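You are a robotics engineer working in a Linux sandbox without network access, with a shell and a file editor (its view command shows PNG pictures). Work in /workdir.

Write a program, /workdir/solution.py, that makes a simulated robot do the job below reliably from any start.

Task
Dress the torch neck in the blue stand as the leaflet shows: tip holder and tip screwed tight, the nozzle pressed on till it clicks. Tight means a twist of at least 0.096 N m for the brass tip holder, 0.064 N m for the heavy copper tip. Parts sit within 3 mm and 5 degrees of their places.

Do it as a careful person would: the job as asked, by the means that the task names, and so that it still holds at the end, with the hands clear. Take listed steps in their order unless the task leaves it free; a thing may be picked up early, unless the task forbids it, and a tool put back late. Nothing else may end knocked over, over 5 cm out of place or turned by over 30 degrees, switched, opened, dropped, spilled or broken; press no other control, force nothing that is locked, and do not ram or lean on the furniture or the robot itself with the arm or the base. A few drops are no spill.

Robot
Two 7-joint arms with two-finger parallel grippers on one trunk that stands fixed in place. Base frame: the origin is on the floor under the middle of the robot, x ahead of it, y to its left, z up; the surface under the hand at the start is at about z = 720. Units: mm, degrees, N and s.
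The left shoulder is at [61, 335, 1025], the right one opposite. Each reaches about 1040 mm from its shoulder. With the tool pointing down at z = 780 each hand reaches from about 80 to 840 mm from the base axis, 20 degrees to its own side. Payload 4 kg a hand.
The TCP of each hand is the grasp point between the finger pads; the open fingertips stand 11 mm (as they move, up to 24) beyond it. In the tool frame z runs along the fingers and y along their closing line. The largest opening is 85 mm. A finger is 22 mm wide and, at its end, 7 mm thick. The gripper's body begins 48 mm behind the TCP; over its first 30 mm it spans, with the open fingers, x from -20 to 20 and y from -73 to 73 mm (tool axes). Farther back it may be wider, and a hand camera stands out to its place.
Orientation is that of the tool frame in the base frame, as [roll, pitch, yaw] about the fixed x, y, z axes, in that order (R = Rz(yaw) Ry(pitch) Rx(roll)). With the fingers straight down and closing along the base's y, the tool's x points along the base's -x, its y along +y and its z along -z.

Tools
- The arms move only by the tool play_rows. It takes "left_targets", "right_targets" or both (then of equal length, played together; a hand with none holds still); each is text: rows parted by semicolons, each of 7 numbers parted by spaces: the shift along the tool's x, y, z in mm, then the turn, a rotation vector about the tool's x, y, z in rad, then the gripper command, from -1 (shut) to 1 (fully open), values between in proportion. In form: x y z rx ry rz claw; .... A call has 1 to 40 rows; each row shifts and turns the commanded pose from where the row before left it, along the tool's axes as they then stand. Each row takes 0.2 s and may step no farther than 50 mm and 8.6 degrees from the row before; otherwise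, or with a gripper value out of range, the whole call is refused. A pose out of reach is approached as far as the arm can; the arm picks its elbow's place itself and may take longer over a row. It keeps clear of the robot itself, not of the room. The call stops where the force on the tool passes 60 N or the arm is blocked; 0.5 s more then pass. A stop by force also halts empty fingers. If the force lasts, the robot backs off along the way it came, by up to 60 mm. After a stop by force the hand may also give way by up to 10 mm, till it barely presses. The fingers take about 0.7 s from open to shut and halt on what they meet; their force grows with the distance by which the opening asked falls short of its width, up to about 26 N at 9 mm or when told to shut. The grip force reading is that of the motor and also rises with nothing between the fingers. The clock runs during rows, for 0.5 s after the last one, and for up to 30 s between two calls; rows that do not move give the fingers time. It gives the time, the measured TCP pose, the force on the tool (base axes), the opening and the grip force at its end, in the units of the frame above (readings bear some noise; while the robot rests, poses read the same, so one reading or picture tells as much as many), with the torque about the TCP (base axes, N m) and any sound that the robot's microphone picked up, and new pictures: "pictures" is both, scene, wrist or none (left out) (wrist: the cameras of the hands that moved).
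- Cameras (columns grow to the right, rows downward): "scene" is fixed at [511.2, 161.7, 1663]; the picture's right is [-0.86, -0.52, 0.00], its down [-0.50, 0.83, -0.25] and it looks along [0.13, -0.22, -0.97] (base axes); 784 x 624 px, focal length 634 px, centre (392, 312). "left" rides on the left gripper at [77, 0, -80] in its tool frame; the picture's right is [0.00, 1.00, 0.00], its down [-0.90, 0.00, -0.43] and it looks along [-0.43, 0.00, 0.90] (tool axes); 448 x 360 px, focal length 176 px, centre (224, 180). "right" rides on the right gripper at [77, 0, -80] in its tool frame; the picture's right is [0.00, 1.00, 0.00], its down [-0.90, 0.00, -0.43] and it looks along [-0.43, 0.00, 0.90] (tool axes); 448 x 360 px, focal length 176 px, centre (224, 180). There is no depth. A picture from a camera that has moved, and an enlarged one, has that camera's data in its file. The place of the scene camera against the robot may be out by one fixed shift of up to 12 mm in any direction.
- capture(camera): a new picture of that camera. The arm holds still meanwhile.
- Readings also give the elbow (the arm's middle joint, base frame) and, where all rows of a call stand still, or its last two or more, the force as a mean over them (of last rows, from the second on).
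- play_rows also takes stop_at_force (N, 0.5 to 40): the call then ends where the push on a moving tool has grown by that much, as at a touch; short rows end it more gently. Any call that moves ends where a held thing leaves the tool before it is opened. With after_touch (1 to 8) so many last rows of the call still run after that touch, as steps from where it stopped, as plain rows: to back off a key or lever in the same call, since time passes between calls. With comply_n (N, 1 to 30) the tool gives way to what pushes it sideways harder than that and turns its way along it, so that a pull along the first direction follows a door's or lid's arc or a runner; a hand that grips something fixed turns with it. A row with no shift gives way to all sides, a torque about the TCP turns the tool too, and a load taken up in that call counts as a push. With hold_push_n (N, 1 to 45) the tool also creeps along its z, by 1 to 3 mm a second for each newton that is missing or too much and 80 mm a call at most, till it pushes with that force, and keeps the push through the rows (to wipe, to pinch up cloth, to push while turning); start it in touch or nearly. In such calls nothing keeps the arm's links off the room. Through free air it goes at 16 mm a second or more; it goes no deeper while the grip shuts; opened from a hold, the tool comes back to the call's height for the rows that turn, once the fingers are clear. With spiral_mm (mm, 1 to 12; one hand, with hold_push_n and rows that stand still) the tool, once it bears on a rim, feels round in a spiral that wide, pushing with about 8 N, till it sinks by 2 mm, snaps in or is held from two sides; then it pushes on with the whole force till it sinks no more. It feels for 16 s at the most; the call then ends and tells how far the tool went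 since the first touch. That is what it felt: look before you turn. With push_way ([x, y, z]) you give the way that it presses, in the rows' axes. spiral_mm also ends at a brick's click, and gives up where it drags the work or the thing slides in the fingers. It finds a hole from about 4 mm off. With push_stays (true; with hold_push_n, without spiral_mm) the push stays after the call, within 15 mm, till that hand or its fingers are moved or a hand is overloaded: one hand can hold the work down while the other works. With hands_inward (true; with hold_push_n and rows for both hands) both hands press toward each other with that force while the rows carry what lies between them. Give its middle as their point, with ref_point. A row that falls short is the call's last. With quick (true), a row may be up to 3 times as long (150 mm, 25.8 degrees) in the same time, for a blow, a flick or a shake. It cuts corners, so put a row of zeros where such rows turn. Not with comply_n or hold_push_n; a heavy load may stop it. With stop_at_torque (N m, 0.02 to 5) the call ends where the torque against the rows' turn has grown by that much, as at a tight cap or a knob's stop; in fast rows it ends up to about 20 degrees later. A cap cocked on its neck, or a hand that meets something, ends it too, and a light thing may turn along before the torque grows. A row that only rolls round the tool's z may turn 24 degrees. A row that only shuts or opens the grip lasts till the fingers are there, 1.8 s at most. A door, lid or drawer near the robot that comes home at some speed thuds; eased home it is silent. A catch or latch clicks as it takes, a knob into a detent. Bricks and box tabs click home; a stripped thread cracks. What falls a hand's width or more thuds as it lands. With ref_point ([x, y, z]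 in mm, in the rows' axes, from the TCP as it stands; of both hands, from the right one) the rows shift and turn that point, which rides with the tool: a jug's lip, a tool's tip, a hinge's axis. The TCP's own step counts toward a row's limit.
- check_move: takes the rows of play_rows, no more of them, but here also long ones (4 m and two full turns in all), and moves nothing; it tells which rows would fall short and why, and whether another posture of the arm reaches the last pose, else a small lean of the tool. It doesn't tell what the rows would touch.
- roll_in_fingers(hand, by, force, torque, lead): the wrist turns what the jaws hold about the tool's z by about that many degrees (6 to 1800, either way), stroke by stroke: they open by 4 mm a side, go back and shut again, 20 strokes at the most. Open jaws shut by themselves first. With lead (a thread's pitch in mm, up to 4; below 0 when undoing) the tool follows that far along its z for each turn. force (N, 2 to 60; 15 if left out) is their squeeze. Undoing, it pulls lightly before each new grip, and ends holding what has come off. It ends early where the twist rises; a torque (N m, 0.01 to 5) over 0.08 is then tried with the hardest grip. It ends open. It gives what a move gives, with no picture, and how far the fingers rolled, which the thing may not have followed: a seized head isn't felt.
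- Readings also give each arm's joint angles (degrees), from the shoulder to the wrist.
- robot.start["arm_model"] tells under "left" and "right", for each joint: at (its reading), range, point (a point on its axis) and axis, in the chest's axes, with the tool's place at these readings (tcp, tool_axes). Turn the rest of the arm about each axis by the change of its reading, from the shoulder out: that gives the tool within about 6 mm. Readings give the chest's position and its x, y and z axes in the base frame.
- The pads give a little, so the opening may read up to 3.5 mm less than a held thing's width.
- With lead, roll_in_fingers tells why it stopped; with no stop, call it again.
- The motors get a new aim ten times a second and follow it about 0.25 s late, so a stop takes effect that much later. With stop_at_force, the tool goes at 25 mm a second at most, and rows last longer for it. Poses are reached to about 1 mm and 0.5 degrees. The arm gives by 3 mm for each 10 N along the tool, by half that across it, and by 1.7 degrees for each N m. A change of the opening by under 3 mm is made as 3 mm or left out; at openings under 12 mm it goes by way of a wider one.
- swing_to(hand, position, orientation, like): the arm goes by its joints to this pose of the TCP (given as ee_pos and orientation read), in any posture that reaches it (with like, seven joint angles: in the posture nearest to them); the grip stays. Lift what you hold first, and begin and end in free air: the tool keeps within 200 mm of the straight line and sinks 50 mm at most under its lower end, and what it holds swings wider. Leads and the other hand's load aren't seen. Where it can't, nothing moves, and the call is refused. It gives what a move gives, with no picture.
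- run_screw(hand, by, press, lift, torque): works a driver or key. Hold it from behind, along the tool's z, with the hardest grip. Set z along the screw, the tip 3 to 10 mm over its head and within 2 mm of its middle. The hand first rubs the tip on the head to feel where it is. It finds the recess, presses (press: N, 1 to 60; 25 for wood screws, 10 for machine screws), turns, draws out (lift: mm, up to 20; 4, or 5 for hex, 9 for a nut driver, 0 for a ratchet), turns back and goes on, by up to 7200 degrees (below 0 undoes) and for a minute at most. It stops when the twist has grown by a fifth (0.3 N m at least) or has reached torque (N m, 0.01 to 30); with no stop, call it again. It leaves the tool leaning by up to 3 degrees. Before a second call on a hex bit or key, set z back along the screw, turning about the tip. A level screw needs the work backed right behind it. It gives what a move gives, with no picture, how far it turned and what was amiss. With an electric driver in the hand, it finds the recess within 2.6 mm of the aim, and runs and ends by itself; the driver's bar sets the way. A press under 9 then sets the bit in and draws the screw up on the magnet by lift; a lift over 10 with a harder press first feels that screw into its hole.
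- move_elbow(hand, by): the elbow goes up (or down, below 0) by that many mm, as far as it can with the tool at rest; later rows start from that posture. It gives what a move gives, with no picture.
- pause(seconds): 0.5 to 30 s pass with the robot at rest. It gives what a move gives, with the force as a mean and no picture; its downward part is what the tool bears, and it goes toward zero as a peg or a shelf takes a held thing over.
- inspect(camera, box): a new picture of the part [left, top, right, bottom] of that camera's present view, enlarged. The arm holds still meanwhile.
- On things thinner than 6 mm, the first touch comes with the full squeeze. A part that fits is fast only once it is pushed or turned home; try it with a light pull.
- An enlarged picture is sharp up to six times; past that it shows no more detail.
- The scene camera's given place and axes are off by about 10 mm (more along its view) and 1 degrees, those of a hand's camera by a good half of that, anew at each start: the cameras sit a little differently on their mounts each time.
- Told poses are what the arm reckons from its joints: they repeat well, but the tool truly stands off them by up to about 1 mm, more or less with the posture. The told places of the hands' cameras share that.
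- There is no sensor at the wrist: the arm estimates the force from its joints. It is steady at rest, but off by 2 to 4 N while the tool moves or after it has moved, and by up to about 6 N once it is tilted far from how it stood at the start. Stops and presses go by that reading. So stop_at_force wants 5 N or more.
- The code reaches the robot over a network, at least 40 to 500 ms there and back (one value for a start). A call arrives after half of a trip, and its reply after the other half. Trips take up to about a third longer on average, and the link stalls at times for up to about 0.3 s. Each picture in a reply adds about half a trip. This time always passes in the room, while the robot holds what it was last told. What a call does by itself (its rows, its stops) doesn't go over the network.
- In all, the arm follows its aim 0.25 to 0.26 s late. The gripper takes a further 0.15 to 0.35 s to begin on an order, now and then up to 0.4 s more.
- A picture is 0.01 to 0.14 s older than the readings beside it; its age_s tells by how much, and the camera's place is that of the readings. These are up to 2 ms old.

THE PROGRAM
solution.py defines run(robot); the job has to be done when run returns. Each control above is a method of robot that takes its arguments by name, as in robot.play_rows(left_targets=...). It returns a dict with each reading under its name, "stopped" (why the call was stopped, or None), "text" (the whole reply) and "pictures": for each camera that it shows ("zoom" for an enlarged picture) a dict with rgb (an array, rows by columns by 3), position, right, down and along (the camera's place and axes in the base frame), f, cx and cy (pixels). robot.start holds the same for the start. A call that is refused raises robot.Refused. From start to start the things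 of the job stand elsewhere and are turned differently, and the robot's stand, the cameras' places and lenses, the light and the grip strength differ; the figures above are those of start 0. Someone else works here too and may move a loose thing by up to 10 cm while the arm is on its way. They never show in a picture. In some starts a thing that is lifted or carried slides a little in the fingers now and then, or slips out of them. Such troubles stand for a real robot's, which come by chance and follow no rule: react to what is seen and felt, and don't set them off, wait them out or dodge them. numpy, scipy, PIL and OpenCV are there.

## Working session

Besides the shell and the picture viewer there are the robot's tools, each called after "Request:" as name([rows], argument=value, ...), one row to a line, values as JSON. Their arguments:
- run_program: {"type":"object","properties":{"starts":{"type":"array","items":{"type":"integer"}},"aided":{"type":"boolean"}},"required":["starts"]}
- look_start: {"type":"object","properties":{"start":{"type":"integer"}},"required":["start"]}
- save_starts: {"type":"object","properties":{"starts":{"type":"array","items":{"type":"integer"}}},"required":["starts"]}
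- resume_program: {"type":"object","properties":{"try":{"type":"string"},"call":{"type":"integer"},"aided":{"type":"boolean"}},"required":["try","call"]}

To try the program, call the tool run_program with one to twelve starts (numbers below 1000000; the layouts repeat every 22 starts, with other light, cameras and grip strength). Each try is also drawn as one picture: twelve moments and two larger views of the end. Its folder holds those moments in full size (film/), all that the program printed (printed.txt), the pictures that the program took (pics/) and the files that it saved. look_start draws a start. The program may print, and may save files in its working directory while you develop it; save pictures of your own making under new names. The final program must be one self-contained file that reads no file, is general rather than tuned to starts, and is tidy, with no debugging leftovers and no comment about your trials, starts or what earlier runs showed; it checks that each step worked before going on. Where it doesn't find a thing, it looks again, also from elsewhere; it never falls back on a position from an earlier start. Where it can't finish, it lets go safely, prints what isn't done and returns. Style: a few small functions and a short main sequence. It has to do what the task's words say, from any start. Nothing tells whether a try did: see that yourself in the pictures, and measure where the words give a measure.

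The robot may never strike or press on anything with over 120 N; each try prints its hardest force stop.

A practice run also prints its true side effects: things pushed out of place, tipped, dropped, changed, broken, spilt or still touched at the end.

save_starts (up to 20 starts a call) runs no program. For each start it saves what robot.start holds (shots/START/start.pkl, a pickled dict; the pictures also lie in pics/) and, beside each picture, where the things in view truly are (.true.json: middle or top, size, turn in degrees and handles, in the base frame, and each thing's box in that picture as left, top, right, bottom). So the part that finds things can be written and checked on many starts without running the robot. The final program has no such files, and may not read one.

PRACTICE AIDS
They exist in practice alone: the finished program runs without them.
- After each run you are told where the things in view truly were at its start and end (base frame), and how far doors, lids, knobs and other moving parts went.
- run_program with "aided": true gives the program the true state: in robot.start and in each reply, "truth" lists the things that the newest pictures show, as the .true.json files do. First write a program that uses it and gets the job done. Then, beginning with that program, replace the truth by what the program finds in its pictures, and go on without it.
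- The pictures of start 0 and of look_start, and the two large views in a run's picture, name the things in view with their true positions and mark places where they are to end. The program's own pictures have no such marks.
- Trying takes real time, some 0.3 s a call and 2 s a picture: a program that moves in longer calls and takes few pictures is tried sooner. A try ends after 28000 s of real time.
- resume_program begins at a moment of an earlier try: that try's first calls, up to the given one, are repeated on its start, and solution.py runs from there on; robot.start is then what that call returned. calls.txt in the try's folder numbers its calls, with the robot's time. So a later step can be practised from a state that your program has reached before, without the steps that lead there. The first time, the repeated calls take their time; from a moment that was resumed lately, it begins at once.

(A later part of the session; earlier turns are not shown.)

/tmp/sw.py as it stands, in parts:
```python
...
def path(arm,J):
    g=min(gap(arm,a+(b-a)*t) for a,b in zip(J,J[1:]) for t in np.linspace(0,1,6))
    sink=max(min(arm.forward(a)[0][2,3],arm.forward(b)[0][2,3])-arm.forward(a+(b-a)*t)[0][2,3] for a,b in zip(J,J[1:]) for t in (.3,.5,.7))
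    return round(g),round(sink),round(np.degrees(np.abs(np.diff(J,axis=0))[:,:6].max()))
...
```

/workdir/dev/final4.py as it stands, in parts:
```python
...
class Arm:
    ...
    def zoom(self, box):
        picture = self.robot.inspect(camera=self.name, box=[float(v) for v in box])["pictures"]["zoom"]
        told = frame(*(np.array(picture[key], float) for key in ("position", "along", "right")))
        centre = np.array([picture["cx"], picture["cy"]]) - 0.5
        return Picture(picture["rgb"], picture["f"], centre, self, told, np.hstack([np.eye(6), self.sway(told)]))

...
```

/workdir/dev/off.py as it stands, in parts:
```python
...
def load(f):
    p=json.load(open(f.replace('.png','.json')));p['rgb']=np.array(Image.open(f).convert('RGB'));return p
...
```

Request:
run_program(starts=[73,74,75,78,79,80,81,84,87,91,93,94])

```text
start 73: the program ran to its end; ended at 1630 s after 959 calls; force stops 0; side effects: none; picture: runs/044_start73/film.png
truly, at the start (base frame, mm): blue torch neck stand middle [696.0, -72.0, 774.0], turned 81.0 degrees; red neck insulator middle [678.0, 104.0, 726.0], turned -113.0 degrees; steel nozzle spring middle [640.0, 262.0, 725.0], turned 1.0 degrees; white gas diffuser middle [732.0, -190.0, 728.0], turned 34.0 degrees; brass tip holder middle [725.0, 159.0, 728.0], turned -178.0 degrees; heavy copper tip middle [719.0, -339.0, 738.0], turned 88.0 degrees; conical nozzle middle [519.0, -231.0, 733.0], turned 160.0 degrees; small parts board middle [615.0, 188.0, 729.0], turned -90.0 degrees; small spares board middle [701.0, -296.0, 734.0], turned -89.0 degrees; blue work t-shirt middle [682.0, -492.0, 768.0], its own corners (two of the hem, then the upper outer ends) [[674.0, -398.0, 728.0],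 [701.0, -503.0, 726.0], [553.0, -412.0, 736.0], [742.0, -423.0, 725.0]], the middle of its top edge [650.0, -603.0, 729.0], 12% lying open
truly, at the end (base frame, mm): blue torch neck stand middle [696.0, -72.0, 774.0], turned 81.0 degrees; red neck insulator middle [701.0, -43.0, 804.0], turned -18.0 degrees; steel nozzle spring middle [701.0, -43.0, 815.0], turned 47.0 degrees; white gas diffuser middle [701.0, -42.0, 841.0], turned -149.0 degrees; brass tip holder middle [701.0, -43.0, 835.0], turned -152.0 degrees; heavy copper tip middle [701.0, -43.0, 861.0], turned -167.0 degrees; conical nozzle middle [701.0, -43.0, 841.0], turned -168.0 degrees; blue work t-shirt middle [682.0, -492.0, 768.0], its own corners (two of the hem, then the upper outer ends) [[674.0, -398.0, 728.0], [701.0, -503.0, 726.0], [553.0, -412.0, 736.0], [742.0, -423.0, 725.0]], the middle of its top edge [650.0, -603.0, 729.0], 12% lying open; folded blue t-shirt middle [677.0, 467.0, 749.0], turned -89.0 degrees; grey laundry tray middle [660.0, -500.0, 750.0], turned 180.0 degrees; folded blue t-shirt middle [682.0, 472.0, 729.0], turned -91.0 degrees; small spares board middle [701.0, -296.0, 734.0], turned -89.0 degrees; small parts board middle [615.0, 188.0, 729.0], turned -90.0 degrees

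start 74: the program ran to its end; ended at 2040 s after 1207 calls; force stops 0; side effects: none; picture: runs/044_start74/film.png
truly, at the start (base frame, mm): blue torch neck stand middle [734.0, 58.0, 774.0], turned -98.0 degrees; red neck insulator middle [568.0, 216.0, 738.0], turned -65.0 degrees; steel nozzle spring middle [517.0, 212.0, 731.0], turned 49.0 degrees; white gas diffuser middle [631.0, -282.0, 728.0], turned -180.0 degrees; brass tip holder middle [582.0, 288.0, 740.0], turned -161.0 degrees; heavy copper tip middle [727.0, -133.0, 726.0], turned -162.0 degrees; conical nozzle middle [640.0, -132.0, 739.0], turned 140.0 degrees; small parts board middle [590.0, 254.0, 729.0], turned -103.0 degrees; folded blue t-shirt middle [677.0, 517.0, 749.0], turned -89.0 degrees; folded blue t-shirt middle [682.0, 522.0, 729.0], turned -91.0 degrees; small spares board middle [655.0, -215.0, 734.0], turned -90.0 degrees; blue work t-shirt middle [682.0, -442.0, 768.0], its own corners (two of the hem, then the upper outer ends) [[674.0, -348.0, 728.0], [701.0, -453.0, 726.0], [553.0, -362.0, 736.0], [742.0, -373.0, 725.0]], the middle of its top edge [650.0, -553.0, 729.0], 12% lying open; grey laundry tray middle [660.0, -450.0, 750.0], turned 180.0 degrees
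truly, at the end (base frame, mm): blue torch neck stand middle [734.0, 58.0, 774.0], turned -99.0 degrees; red neck insulator middle [729.0, 29.0, 804.0], turned -55.0 degrees; steel nozzle spring middle [729.0, 29.0, 815.0], turned 135.0 degrees; brass tip holder middle [729.0, 29.0, 835.0], turned 155.0 degrees; heavy copper tip middle [729.0, 29.0, 861.0], turned 119.0 degrees; conical nozzle middle [729.0, 29.0, 841.0], turned -135.0 degrees; blue work t-shirt middle [682.0, -442.0, 768.0], its own corners (two of the hem, then the upper outer ends) [[674.0, -348.0, 728.0], [701.0, -453.0, 726.0], [553.0, -362.0, 736.0], [742.0, -373.0, 725.0]], the middle of its top edge [650.0, -553.0, 729.0], 12% lying open; grey laundry tray middle [660.0, -450.0, 750.0], turned 180.0 degrees; small parts board middle [590.0, 254.0, 729.0], turned -103.0 degrees; folded blue t-shirt middle [677.0, 517.0, 749.0], turned -89.0 degrees; folded blue t-shirt middle [682.0, 522.0, 729.0], turned -91.0 degrees; small spares board middle [655.0, -215.0, 734.0], turned -90.0 degrees
Trying again with the insulator: the fingers missed the insulator
Trying again with the spring: the spring is stuck 10 mm too high
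Trying again with the tip: the part slipped out of the fingers

start 75: the program ran to its end; ended at 1851 s after 1178 calls; force stops 0; side effects: none; picture: runs/044_start75/film.png
truly, at the start (base frame, mm): blue torch neck stand middle [639.0, -32.0, 774.0], turned 66.0 degrees; red neck insulator middle [547.0, 232.0, 726.0], turned -72.0 degrees; steel nozzle spring middle [634.0, 151.0, 725.0], turned 18.0 degrees; white gas diffuser middle [800.0, -122.0, 728.0], turned -103.0 degrees; brass tip holder middle [711.0, 291.0, 734.0], turned 97.0 degrees; heavy copper tip middle [606.0, -230.0, 738.0], turned 60.0 degrees; conical nozzle middle [699.0, -266.0, 745.0], turned 48.0 degrees; small parts board middle [699.0, 231.0, 729.0], turned -89.0 degrees; folded blue t-shirt middle [676.0, 518.0, 749.0], turned -89.0 degrees; folded blue t-shirt middle [682.0, 522.0, 729.0], turned -91.0 degrees; small spares board middle [699.0, -218.0, 734.0], turned -102.0 degrees
truly, at the end (base frame, mm): blue torch neck stand middle [639.0, -31.0, 774.0], turned 66.0 degrees; red neck insulator middle [651.0, -4.0, 804.0], turned -81.0 degrees; steel nozzle spring middle [651.0, -4.0, 815.0], turned 41.0 degrees; white gas diffuser middle [652.0, -4.0, 841.0], turned -91.0 degrees; brass tip holder middle [651.0, -4.0, 835.0], turned 30.0 degrees; heavy copper tip middle [651.0, -4.0, 861.0], turned -138.0 degrees; conical nozzle middle [652.0, -4.0, 841.0], turned -137.0 degrees; blue work t-shirt middle [683.0, -442.0, 768.0], its own corners (two of the hem, then the upper outer ends) [[674.0, -348.0, 728.0], [702.0, -452.0, 726.0], [554.0, -361.0, 736.0], [742.0, -373.0, 725.0]], the middle of its top edge [650.0, -552.0, 729.0],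 12% lying open; grey laundry tray middle [660.0, -450.0, 750.0], turned 180.0 degrees; folded blue t-shirt middle [676.0, 518.0, 749.0], turned -89.0 degrees; folded blue t-shirt middle [682.0, 522.0, 729.0], turned -91.0 degrees; small parts board middle [699.0, 231.0, 729.0], turned -89.0 degrees; small spares board middle [699.0, -218.0, 734.0], turned -102.0 degrees
Trying again with the insulator: the part slipped out of the fingers
Trying again with the holder: the fingers missed the holder
Trying again with the tip: the tip would not go on

start 78: the program ran to its end; ended at 2318 s after 1285 calls; force stops 0; side effects: none; picture: runs/044_start78/film.png
truly, at the start (base frame, mm): blue torch neck stand middle [715.0, -62.0, 774.0], turned 126.0 degrees; red neck insulator middle [760.0, 271.0, 726.0], turned 42.0 degrees; steel nozzle spring middle [747.0, 157.0, 737.0], turned -103.0 degrees; white gas diffuser middle [666.0, -342.0, 728.0], turned 36.0 degrees; brass tip holder middle [565.0, 111.0, 728.0], turned -4.0 degrees; heavy copper tip middle [589.0, -251.0, 726.0], turned -107.0 degrees; conical nozzle middle [649.0, -121.0, 733.0], turned 72.0 degrees; small spares board middle [705.0, -265.0, 734.0], turned -90.0 degrees; blue work t-shirt middle [733.0, -492.0, 768.0], its own corners (two of the hem, then the upper outer ends) [[724.0, -398.0, 728.0], [752.0, -502.0, 726.0], [604.0, -411.0, 736.0], [792.0, -423.0, 725.0]], the middle of its top edge [700.0, -602.0, 729.0], 12% lying open; grey laundry tray middle [710.0, -500.0, 750.0], turned 180.0 degrees; folded blue t-shirt middle [726.0, 468.0, 749.0], turned -89.0 degrees; folded blue t-shirt middle [732.0, 472.0, 729.0], turned -91.0 degrees
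truly, at the end (base frame, mm): blue torch neck stand middle [715.0, -62.0, 774.0], turned 126.0 degrees; red neck insulator middle [697.0, -37.0, 804.0], turned -135.0 degrees; steel nozzle spring middle [697.0, -38.0, 815.0], turned -77.0 degrees; heavy copper tip middle [697.0, -37.0, 861.0], turned -166.0 degrees; conical nozzle middle [697.0, -37.0, 840.0], turned -170.0 degrees; blue work t-shirt middle [733.0, -492.0, 768.0], its own corners (two of the hem, then the upper outer ends) [[724.0, -398.0, 728.0], [752.0, -502.0, 726.0], [604.0, -411.0, 736.0], [792.0, -423.0, 725.0]], the middle of its top edge [700.0, -602.0, 729.0], 12% lying open; folded blue t-shirt middle [726.0, 468.0, 749.0], turned -89.0 degrees; grey laundry tray middle [710.0, -500.0, 750.0], turned 180.0 degrees; folded blue t-shirt middle [732.0, 472.0, 729.0], turned -91.0 degrees; small spares board middle [705.0, -265.0, 734.0], turned -90.0 degrees
Trying again with the insulator: the part slipped out of the fingers
Trying again with the insulator: the fingers met something beside the insulator
Trying again with the tip: the fingers met something beside the tip

start 79: the program ran to its end; ended at 1863 s after 932 calls; force stops 0; side effects: none; picture: runs/044_start79/film.png
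truly, at the start (base frame, mm): blue torch neck stand middle [708.0, -13.0, 774.0], turned -168.0 degrees; red neck insulator middle [681.0, 299.0, 738.0], turned 10.0 degrees; steel nozzle spring middle [610.0, 157.0, 725.0], turned 82.0 degrees; white gas diffuser middle [733.0, -131.0, 740.0], turned 4.0 degrees; brass tip holder middle [775.0, 301.0, 728.0], turned 127.0 degrees; heavy copper tip middle [520.0, -136.0, 726.0], turned 116.0 degrees; conical nozzle middle [718.0, -288.0, 734.0], turned 146.0 degrees; small spares board middle [706.0, -184.0, 734.0], turned -67.0 degrees; blue work t-shirt middle [682.0, -442.0, 768.0], its own corners (two of the hem, then the upper outer ends) [[674.0, -348.0, 728.0], [701.0, -453.0, 726.0], [553.0, -362.0, 736.0], [742.0, -373.0, 725.0]], the middle of its top edge [650.0, -553.0, 729.0], 12% lying open; small parts board middle [662.0, 251.0, 729.0], turned -94.0 degrees; grey laundry tray middle [660.0, -450.0, 750.0], turned 180.0 degrees; folded blue t-shirt middle [677.0, 517.0, 749.0], turned -89.0 degrees
truly, at the end (base frame, mm): blue torch neck stand middle [708.0, -13.0, 774.0], turned -168.0 degrees; red neck insulator middle [679.0, -19.0, 804.0], turned 60.0 degrees; steel nozzle spring middle [679.0, -20.0, 815.0], turned 64.0 degrees; white gas diffuser middle [679.0, -19.0, 841.0], turned 156.0 degrees; brass tip holder middle [678.0, -20.0, 835.0], turned 151.0 degrees; heavy copper tip middle [678.0, -20.0, 861.0], turned -152.0 degrees; conical nozzle middle [679.0, -19.0, 840.0], turned -61.0 degrees; blue work t-shirt middle [682.0, -442.0, 768.0], its own corners (two of the hem, then the upper outer ends) [[674.0, -348.0, 728.0], [701.0, -453.0, 726.0], [553.0, -362.0, 736.0], [742.0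, -373.0, 725.0]], the middle of its top edge [650.0, -553.0, 729.0], 12% lying open; grey laundry tray middle [660.0, -450.0, 750.0], turned 180.0 degrees; folded blue t-shirt middle [677.0, 517.0, 749.0], turned -89.0 degrees; folded blue t-shirt middle [682.0, 522.0, 729.0], turned -91.0 degrees; small parts board middle [662.0, 251.0, 729.0], turned -94.0 degrees; small spares board middle [706.0, -184.0, 734.0], turned -67.0 degrees
Trying again with the nozzle: the part slipped out of the fingers

start 80: the program ran to its end; ended at 1421 s after 906 calls; force stops 0; side effects: none; picture: runs/044_start80/film.png
truly, at the start (base frame, mm): blue torch neck stand middle [701.0, 37.0, 774.0], turned -16.0 degrees; red neck insulator middle [774.0, 204.0, 726.0], turned -153.0 degrees; steel nozzle spring middle [591.0, 236.0, 737.0], turned -129.0 degrees; white gas diffuser middle [671.0, -144.0, 728.0], turned 144.0 degrees; brass tip holder middle [598.0, 144.0, 728.0], turned -55.0 degrees; heavy copper tip middle [627.0, -121.0, 726.0], turned 78.0 degrees; conical nozzle middle [509.0, -228.0, 734.0], turned -131.0 degrees; small spares board middle [697.0, -251.0, 734.0], turned -95.0 degrees; small parts board middle [615.0, 221.0, 729.0], turned -76.0 degrees; blue work t-shirt middle [683.0, -442.0, 768.0], its own corners (two of the hem, then the upper outer ends) [[674.0, -348.0, 728.0], [702.0, -452.0, 726.0], [554.0, -361.0, 736.0], [742.0, -373.0, 725.0]], the middle of its top edge [650.0, -552.0, 729.0], 12% lying open; grey laundry tray middle [660.0, -450.0, 750.0], turned 180.0 degrees
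truly, at the end (base frame, mm): blue torch neck stand middle [701.0, 37.0, 774.0], turned -16.0 degrees; red neck insulator middle [730.0, 29.0, 804.0], turned -166.0 degrees; steel nozzle spring middle [730.0, 29.0, 815.0], turned 109.0 degrees; white gas diffuser middle [730.0, 29.0, 841.0], turned 45.0 degrees; brass tip holder middle [730.0, 29.0, 835.0], turned 42.0 degrees; heavy copper tip middle [730.0, 29.0, 861.0], turned -150.0 degrees; conical nozzle middle [729.0, 29.0, 840.0], turned -106.0 degrees; blue work t-shirt middle [683.0, -442.0, 768.0], its own corners (two of the hem, then the upper outer ends) [[674.0, -348.0, 728.0], [702.0, -452.0, 726.0], [554.0, -361.0, 736.0], [742.0, -373.0, 725.0]], the middle of its top edge [650.0, -552.0, 729.0], 12% lying open; grey laundry tray middle [660.0, -450.0, 750.0], turned 180.0 degrees; folded blue t-shirt middle [676.0, 518.0, 749.0], turned -89.0 degrees; folded blue t-shirt middle [682.0, 522.0, 729.0], turned -91.0 degrees; small parts board middle [615.0, 221.0, 729.0], turned -76.0 degrees; small spares board middle [697.0, -251.0, 734.0], turned -95.0 degrees

start 81: the program ran to its end; ended at 1610 s after 1023 calls; force stops 0; side effects: none; picture: runs/044_start81/film.png
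truly, at the start (base frame, mm): blue torch neck stand middle [657.0, 18.0, 774.0], turned -80.0 degrees; red neck insulator middle [537.0, 330.0, 726.0], turned 43.0 degrees; steel nozzle spring middle [487.0, 188.0, 725.0], turned -5.0 degrees; white gas diffuser middle [728.0, -172.0, 740.0], turned 3.0 degrees; brass tip holder middle [782.0, 281.0, 728.0], turned 53.0 degrees; heavy copper tip middle [607.0, -206.0, 738.0], turned 147.0 degrees; conical nozzle middle [710.0, -236.0, 733.0], turned -52.0 degrees; small parts board middle [605.0, 214.0, 729.0], turned -80.0 degrees; small spares board middle [648.0, -153.0, 734.0], turned -82.0 degrees
truly, at the end (base frame, mm): blue torch neck stand middle [657.0, 18.0, 774.0], turned -80.0 degrees; red neck insulator middle [662.0, -12.0, 804.0], turned 36.0 degrees; steel nozzle spring middle [662.0, -12.0, 815.0], turned -114.0 degrees; brass tip holder middle [662.0, -12.0, 835.0], turned 150.0 degrees; heavy copper tip middle [662.0, -12.0, 861.0], turned -117.0 degrees; conical nozzle middle [662.0, -12.0, 840.0], turned -101.0 degrees; blue work t-shirt middle [682.0, -392.0, 768.0], its own corners (two of the hem, then the upper outer ends) [[674.0, -298.0, 728.0], [701.0, -403.0, 726.0], [553.0, -312.0, 736.0], [742.0, -323.0, 725.0]], the middle of its top edge [650.0, -503.0, 729.0], 12% lying open; grey laundry tray middle [660.0, -400.0, 750.0], turned 180.0 degrees; small parts board middle [605.0, 214.0, 729.0], turned -80.0 degrees; folded blue t-shirt middle [677.0, 567.0, 749.0], turned -89.0 degrees; folded blue t-shirt middle [682.0, 572.0, 729.0], turned -91.0 degrees; small spares board middle [648.0, -153.0, 734.0], turned -82.0 degrees
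Trying again with the tip: the fingers missed the tip

start 84: the program ran to its end; ended at 1877 s after 1129 calls; force stops 0; side effects: none; picture: runs/044_start84/film.png
truly, at the start (base frame, mm): blue torch neck stand middle [637.0, -91.0, 774.0], turned 11.0 degrees; red neck insulator middle [688.0, 93.0, 726.0], turned 37.0 degrees; steel nozzle spring middle [615.0, 103.0, 725.0], turned 6.0 degrees; white gas diffuser middle [600.0, -354.0, 728.0], turned -78.0 degrees; brass tip holder middle [572.0, 114.0, 728.0], turned 87.0 degrees; heavy copper tip middle [772.0, -214.0, 726.0], turned 32.0 degrees; conical nozzle middle [510.0, -241.0, 734.0], turned 122.0 degrees; small spares board middle [654.0, -248.0, 734.0], turned -103.0 degrees; blue work t-shirt middle [682.0, -492.0, 768.0], its own corners (two of the hem, then the upper outer ends) [[674.0, -398.0, 728.0], [701.0, -503.0, 726.0], [553.0, -412.0, 736.0], [742.0, -423.0, 725.0]], the middle of its top edge [650.0, -603.0, 729.0], 12% lying open; small parts board middle [611.0, 192.0, 729.0], turned -87.0 degrees; grey laundry tray middle [660.0, -500.0, 750.0], turned 180.0 degrees; folded blue t-shirt middle [677.0, 467.0, 749.0], turned -89.0 degrees; folded blue t-shirt middle [682.0, 472.0, 729.0], turned -91.0 degrees
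truly, at the end (base frame, mm): blue torch neck stand middle [637.0, -91.0, 774.0], turned 11.0 degrees; red neck insulator middle [666.0, -85.0, 804.0], turned 125.0 degrees; steel nozzle spring middle [666.0, -85.0, 815.0], turned -140.0 degrees; brass tip holder middle [666.0, -85.0, 835.0], turned 145.0 degrees; heavy copper tip middle [666.0, -85.0, 861.0], turned 44.0 degrees; conical nozzle middle [666.0, -85.0, 840.0], turned -48.0 degrees; blue work t-shirt middle [682.0, -492.0, 768.0], its own corners (two of the hem, then the upper outer ends) [[674.0, -398.0, 728.0], [701.0, -503.0, 726.0], [553.0, -412.0, 736.0], [742.0, -423.0, 725.0]], the middle of its top edge [650.0, -603.0, 729.0], 12% lying open; folded blue t-shirt middle [677.0, 467.0, 749.0], turned -89.0 degrees; grey laundry tray middle [660.0, -500.0, 750.0], turned 180.0 degrees; folded blue t-shirt middle [682.0, 472.0, 729.0], turned -91.0 degrees; small spares board middle [654.0, -248.0, 734.0], turned -103.0 degrees; small parts board middle [611.0, 192.0, 729.0], turned -87.0 degrees
Trying again with the insulator: the insulator is stuck 20 mm too high

start 87: the program ran to its end; ended at 1658 s after 1053 calls; force stops 0; side effects: none; picture: runs/044_start87/film.png
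truly, at the start (base frame, mm): blue torch neck stand middle [668.0, -116.0, 774.0], turned -34.0 degrees; red neck insulator middle [742.0, 164.0, 738.0], turned 165.0 degrees; steel nozzle spring middle [649.0, 221.0, 725.0], turned 127.0 degrees; white gas diffuser middle [567.0, -404.0, 728.0], turned 98.0 degrees; brass tip holder middle [593.0, 50.0, 728.0], turned -1.0 degrees; heavy copper tip middle [782.0, -344.0, 738.0], turned 153.0 degrees; conical nozzle middle [589.0, -265.0, 733.0], turned 154.0 degrees; small parts board middle [668.0, 133.0, 729.0], turned -93.0 degrees; small spares board middle [703.0, -332.0, 734.0], turned -95.0 degrees; folded blue t-shirt middle [676.0, 418.0, 749.0], turned -89.0 degrees; folded blue t-shirt middle [682.0, 422.0, 729.0], turned -91.0 degrees; blue work t-shirt middle [683.0, -542.0, 768.0], its own corners (two of the hem, then the upper outer ends) [[674.0, -448.0, 728.0], [702.0, -552.0, 726.0], [554.0, -461.0, 736.0], [742.0, -473.0, 725.0]], the middle of its top edge [650.0, -652.0, 729.0], 12% lying open; grey laundry tray middle [660.0, -550.0, 750.0], turned 180.0 degrees
truly, at the end (base frame, mm): blue torch neck stand middle [668.0, -116.0, 774.0], turned -34.0 degrees; red neck insulator middle [693.0, -132.0, 804.0], turned 27.0 degrees; steel nozzle spring middle [693.0, -132.0, 815.0], turned -174.0 degrees; brass tip holder middle [693.0, -132.0, 835.0], turned -157.0 degrees; heavy copper tip middle [693.0, -132.0, 861.0], turned -126.0 degrees; conical nozzle middle [693.0, -132.0, 840.0], turned -118.0 degrees; folded blue t-shirt middle [676.0, 418.0, 749.0], turned -89.0 degrees; folded blue t-shirt middle [682.0, 422.0, 729.0], turned -91.0 degrees; blue work t-shirt middle [683.0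, -542.0, 768.0], its own corners (two of the hem, then the upper outer ends) [[674.0, -448.0, 728.0], [702.0, -552.0, 726.0], [554.0, -461.0, 736.0], [742.0, -473.0, 725.0]], the middle of its top edge [650.0, -652.0, 729.0], 12% lying open; grey laundry tray middle [660.0, -550.0, 750.0], turned 180.0 degrees; small spares board middle [703.0, -332.0, 734.0], turned -95.0 degrees; small parts board middle [668.0, 133.0, 729.0], turned -93.0 degrees
Trying again with the insulator: the part slipped out of the fingers
Trying again with the holder: the part slipped out of the fingers

start 91: the program ran to its end; ended at 1608 s after 996 calls; force stops 0; side effects: none; picture: runs/044_start91/film.png
truly, at the start (base frame, mm): blue torch neck stand middle [603.0, 42.0, 774.0], turned -5.0 degrees; red neck insulator middle [521.0, 324.0, 726.0], turned -92.0 degrees; steel nozzle spring middle [736.0, 202.0, 725.0], turned 92.0 degrees; white gas diffuser middle [588.0, -72.0, 728.0], turned 38.0 degrees; brass tip holder middle [627.0, 283.0, 740.0], turned -19.0 degrees; heavy copper tip middle [788.0, -227.0, 726.0], turned -34.0 degrees; conical nozzle middle [648.0, -167.0, 745.0], turned -104.0 degrees; small parts board middle [712.0, 295.0, 729.0], turned -94.0 degrees; blue work t-shirt middle [682.0, -392.0, 768.0], its own corners (two of the hem, then the upper outer ends) [[674.0, -298.0, 728.0], [701.0, -403.0, 726.0], [553.0, -312.0, 736.0], [742.0, -323.0, 725.0]], the middle of its top edge [650.0, -503.0, 729.0], 12% lying open; grey laundry tray middle [660.0, -400.0, 750.0], turned 180.0 degrees; folded blue t-shirt middle [677.0, 567.0, 749.0], turned -89.0 degrees; folded blue t-shirt middle [682.0, 572.0, 729.0], turned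 -91.0 degrees
truly, at the end (base frame, mm): blue torch neck stand middle [603.0, 42.0, 774.0], turned -5.0 degrees; red neck insulator middle [633.0, 39.0, 804.0], turned -172.0 degrees; steel nozzle spring middle [633.0, 39.0, 815.0], turned -46.0 degrees; white gas diffuser middle [633.0, 39.0, 841.0], turned 34.0 degrees; brass tip holder middle [633.0, 39.0, 835.0], turned 123.0 degrees; heavy copper tip middle [633.0, 39.0, 861.0], turned 176.0 degrees; conical nozzle middle [633.0, 39.0, 840.0], turned -160.0 degrees; blue work t-shirt middle [682.0, -392.0, 768.0], its own corners (two of the hem, then the upper outer ends) [[674.0, -298.0, 728.0], [701.0, -403.0, 726.0], [553.0, -312.0, 736.0], [742.0, -323.0, 725.0]], the middle of its top edge [650.0, -503.0, 729.0], 12% lying open; grey laundry tray middle [660.0, -400.0, 750.0], turned 180.0 degrees; folded blue t-shirt middle [677.0, 567.0, 749.0], turned -89.0 degrees; folded blue t-shirt middle [682.0, 572.0, 729.0], turned -91.0 degrees; small parts board middle [712.0, 296.0, 729.0], turned -95.0 degrees; small spares board middle [675.0, -196.0, 734.0], turned -89.0 degrees
Trying again with the holder: the fingers missed the holder

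start 93: the program ran to its end; ended at 1670 s after 1084 calls; force stops 0; side effects: none; picture: runs/044_start93/film.png
truly, at the start (base frame, mm): blue torch neck stand middle [719.0, 120.0, 774.0], turned 50.0 degrees; red neck insulator middle [864.0, 449.0, 726.0], turned 35.0 degrees; steel nozzle spring middle [608.0, 247.0, 725.0], turned -86.0 degrees; white gas diffuser middle [814.0, -198.0, 728.0], turned 102.0 degrees; brass tip holder middle [567.0, 362.0, 728.0], turned -121.0 degrees; heavy copper tip middle [657.0, -25.0, 726.0], turned 167.0 degrees; conical nozzle middle [698.0, -182.0, 745.0], turned 76.0 degrees; small parts board middle [728.0, 367.0, 729.0], turned -95.0 degrees; folded blue t-shirt middle [727.0, 617.0, 749.0], turned -89.0 degrees; folded blue t-shirt middle [732.0, 622.0, 729.0], turned -91.0 degrees
truly, at the end (base frame, mm): blue torch neck stand middle [718.0, 121.0, 774.0], turned 50.0 degrees; red neck insulator middle [738.0, 144.0, 804.0], turned 15.0 degrees; steel nozzle spring middle [738.0, 144.0, 815.0], turned -32.0 degrees; white gas diffuser middle [738.0, 144.0, 841.0], turned -169.0 degrees; brass tip holder middle [738.0, 144.0, 835.0], turned 164.0 degrees; heavy copper tip middle [738.0, 144.0, 861.0], turned 177.0 degrees; conical nozzle middle [738.0, 144.0, 840.0], turned -144.0 degrees; blue work t-shirt middle [732.0, -342.0, 768.0], its own corners (two of the hem, then the upper outer ends) [[724.0, -248.0, 728.0], [751.0, -353.0, 726.0], [603.0, -262.0, 736.0], [792.0, -273.0, 725.0]], the middle of its top edge [700.0, -453.0, 729.0], 12% lying open; grey laundry tray middle [710.0, -350.0, 750.0], turned 180.0 degrees; small parts board middle [728.0, 367.0, 729.0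], turned -95.0 degrees; folded blue t-shirt middle [727.0, 617.0, 749.0], turned -89.0 degrees; folded blue t-shirt middle [732.0, 622.0, 729.0], turned -91.0 degrees; small spares board middle [686.0, -139.0, 734.0], turned -96.0 degrees
Trying again with the tip: the tip would not go on

start 94: the program ran to its end; ended at 1714 s after 1035 calls; force stops 0; side effects: none; picture: runs/044_start94/film.png
truly, at the start (base frame, mm): blue torch neck stand middle [664.0, 77.0, 774.0], turned -145.0 degrees; red neck insulator middle [713.0, 254.0, 726.0], turned -55.0 degrees; steel nozzle spring middle [626.0, 241.0, 725.0], turned -177.0 degrees; white gas diffuser middle [682.0, -38.0, 740.0], turned 15.0 degrees; brass tip holder middle [512.0, 299.0, 728.0], turned 99.0 degrees; heavy copper tip middle [796.0, -68.0, 726.0], turned -88.0 degrees; conical nozzle middle [689.0, -174.0, 734.0], turned -87.0 degrees; small spares board middle [622.0, -83.0, 734.0], turned -89.0 degrees; small parts board middle [699.0, 341.0, 729.0], turned -102.0 degrees; folded blue t-shirt middle [677.0, 617.0, 749.0], turned -89.0 degrees; blue work t-shirt middle [682.0, -342.0, 768.0], its own corners (two of the hem, then the upper outer ends) [[674.0, -248.0, 728.0], [701.0, -353.0, 726.0], [553.0, -262.0, 736.0], [742.0, -273.0, 725.0]], the middle of its top edge [650.0, -453.0, 729.0], 12% lying open; folded blue t-shirt middle [682.0, 622.0, 729.0], turned -91.0 degrees; grey laundry tray middle [660.0, -350.0, 750.0], turned 180.0 degrees
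truly, at the end (base frame, mm): blue torch neck stand middle [664.0, 77.0, 774.0], turned -145.0 degrees; red neck insulator middle [639.0, 60.0, 804.0], turned 8.0 degrees; steel nozzle spring middle [639.0, 60.0, 815.0], turned -149.0 degrees; white gas diffuser middle [639.0, 60.0, 841.0], turned -170.0 degrees; brass tip holder middle [639.0, 60.0, 835.0], turned 124.0 degrees; heavy copper tip middle [639.0, 60.0, 861.0], turned 176.0 degrees; conical nozzle middle [639.0, 60.0, 840.0], turned -30.0 degrees; blue work t-shirt middle [682.0, -342.0, 768.0], its own corners (two of the hem, then the upper outer ends) [[674.0, -248.0, 728.0], [701.0, -353.0, 726.0], [553.0, -262.0, 736.0], [742.0, -273.0, 725.0]], the middle of its top edge [650.0, -453.0, 729.0], 12% lying open; grey laundry tray middle [660.0, -350.0, 750.0], turned 180.0 degrees; small parts board middle [699.0, 341.0, 729.0], turned -102.0 degrees; folded blue t-shirt middle [677.0, 617.0, 749.0], turned -89.0 degrees; folded blue t-shirt middle [682.0, 622.0, 729.0], turned -91.0 degrees; small spares board middle [622.0, -83.0, 734.0], turned -89.0 degrees
Trying again with the spring: the fingers missed the spring
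```

```bash
cd /workdir; python3 - <<'E'
import glob,json,os,numpy as np
from PIL import Image,ImageDraw
R={'044_start74':(729,29),'044_start78':(697,-37),'044_start81':(662,-12),'044_start84':(666,-85),'044_start87':(693,-132),'043_start61':(693,-47),'043_start63':(644,-12)}
W,H,N=224,180,8
S=Image.new('RGB',(W*N,H*len(R)))
for r,(run,xy) in enumerate(R.items()):
    keep=[]
    for f in sorted(glob.glob(f'runs/{run}/pics/*zoom.png'),key=lambda f:int(os.path.basename(f).split('_')[0])):
        p=json.load(open(f.replace('.png','.json')))
        d=np.array([*xy,835.])-p['position'];z=d@p['along']
        u=np.array([d@p['right'],d@p['down']])/z*p['f']+[p['cx'],p['cy']]
        if z>0 and abs(u[0]-224)<60 and abs(u[1]-180)<60 and p['f']/z>2.4: keep.append(f)
    for i,f in enumerate(keep[-N:]):
        im=Image.open(f).convert('RGB').resize((W,H),Image.LANCZOS);ImageDraw.Draw(im).text((3,3),run[4:]+' '+os.path.basename(f)[:4],fill=(255,255,0));S.paste(im,(i*W,r*H))
S.save('/tmp/a.png')
E
```

```text
(no output)
```

View /tmp/a.png

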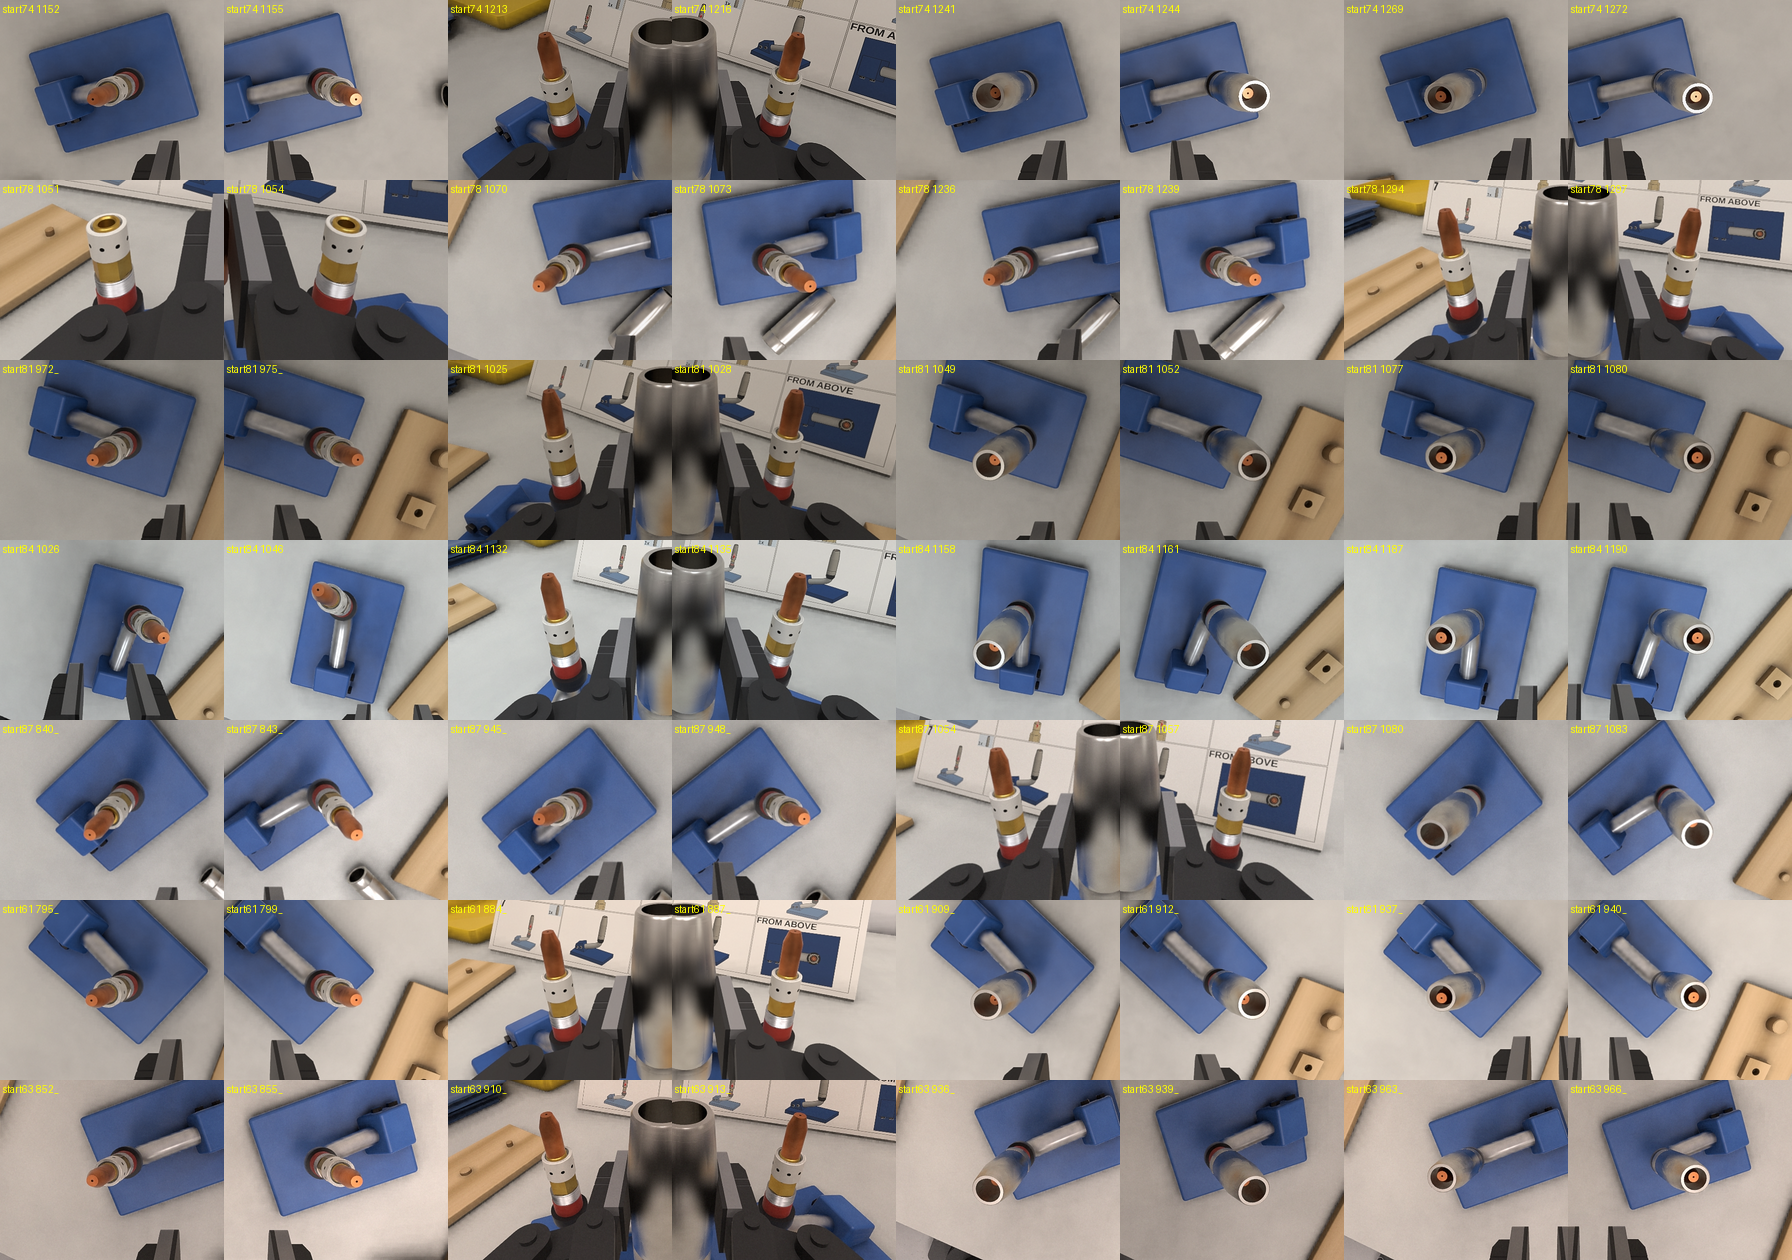

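```bash
cd /workdir; cmp solution.py runs/044_start94/solution.py && echo same; grep -c "#D\|open(\|pickle\|truth" solution.py; cat runs/044_*/printed.txt | sed 's/.*: //; s/\(insulator\|spring\|holder\|diffuser\|tip\|nozzle\)/X/; s/[0-9]\+/N/' | sort | uniq -c; grep -l "Trying" runs/044_*/printed.txt | wc -l
```

```text
same
0
      2 the X is stuck N mm too high
      2 the X would not go on
      2 the fingers met something beside the X
      5 the fingers missed the X
      6 the part slipped out of the fingers
10
```

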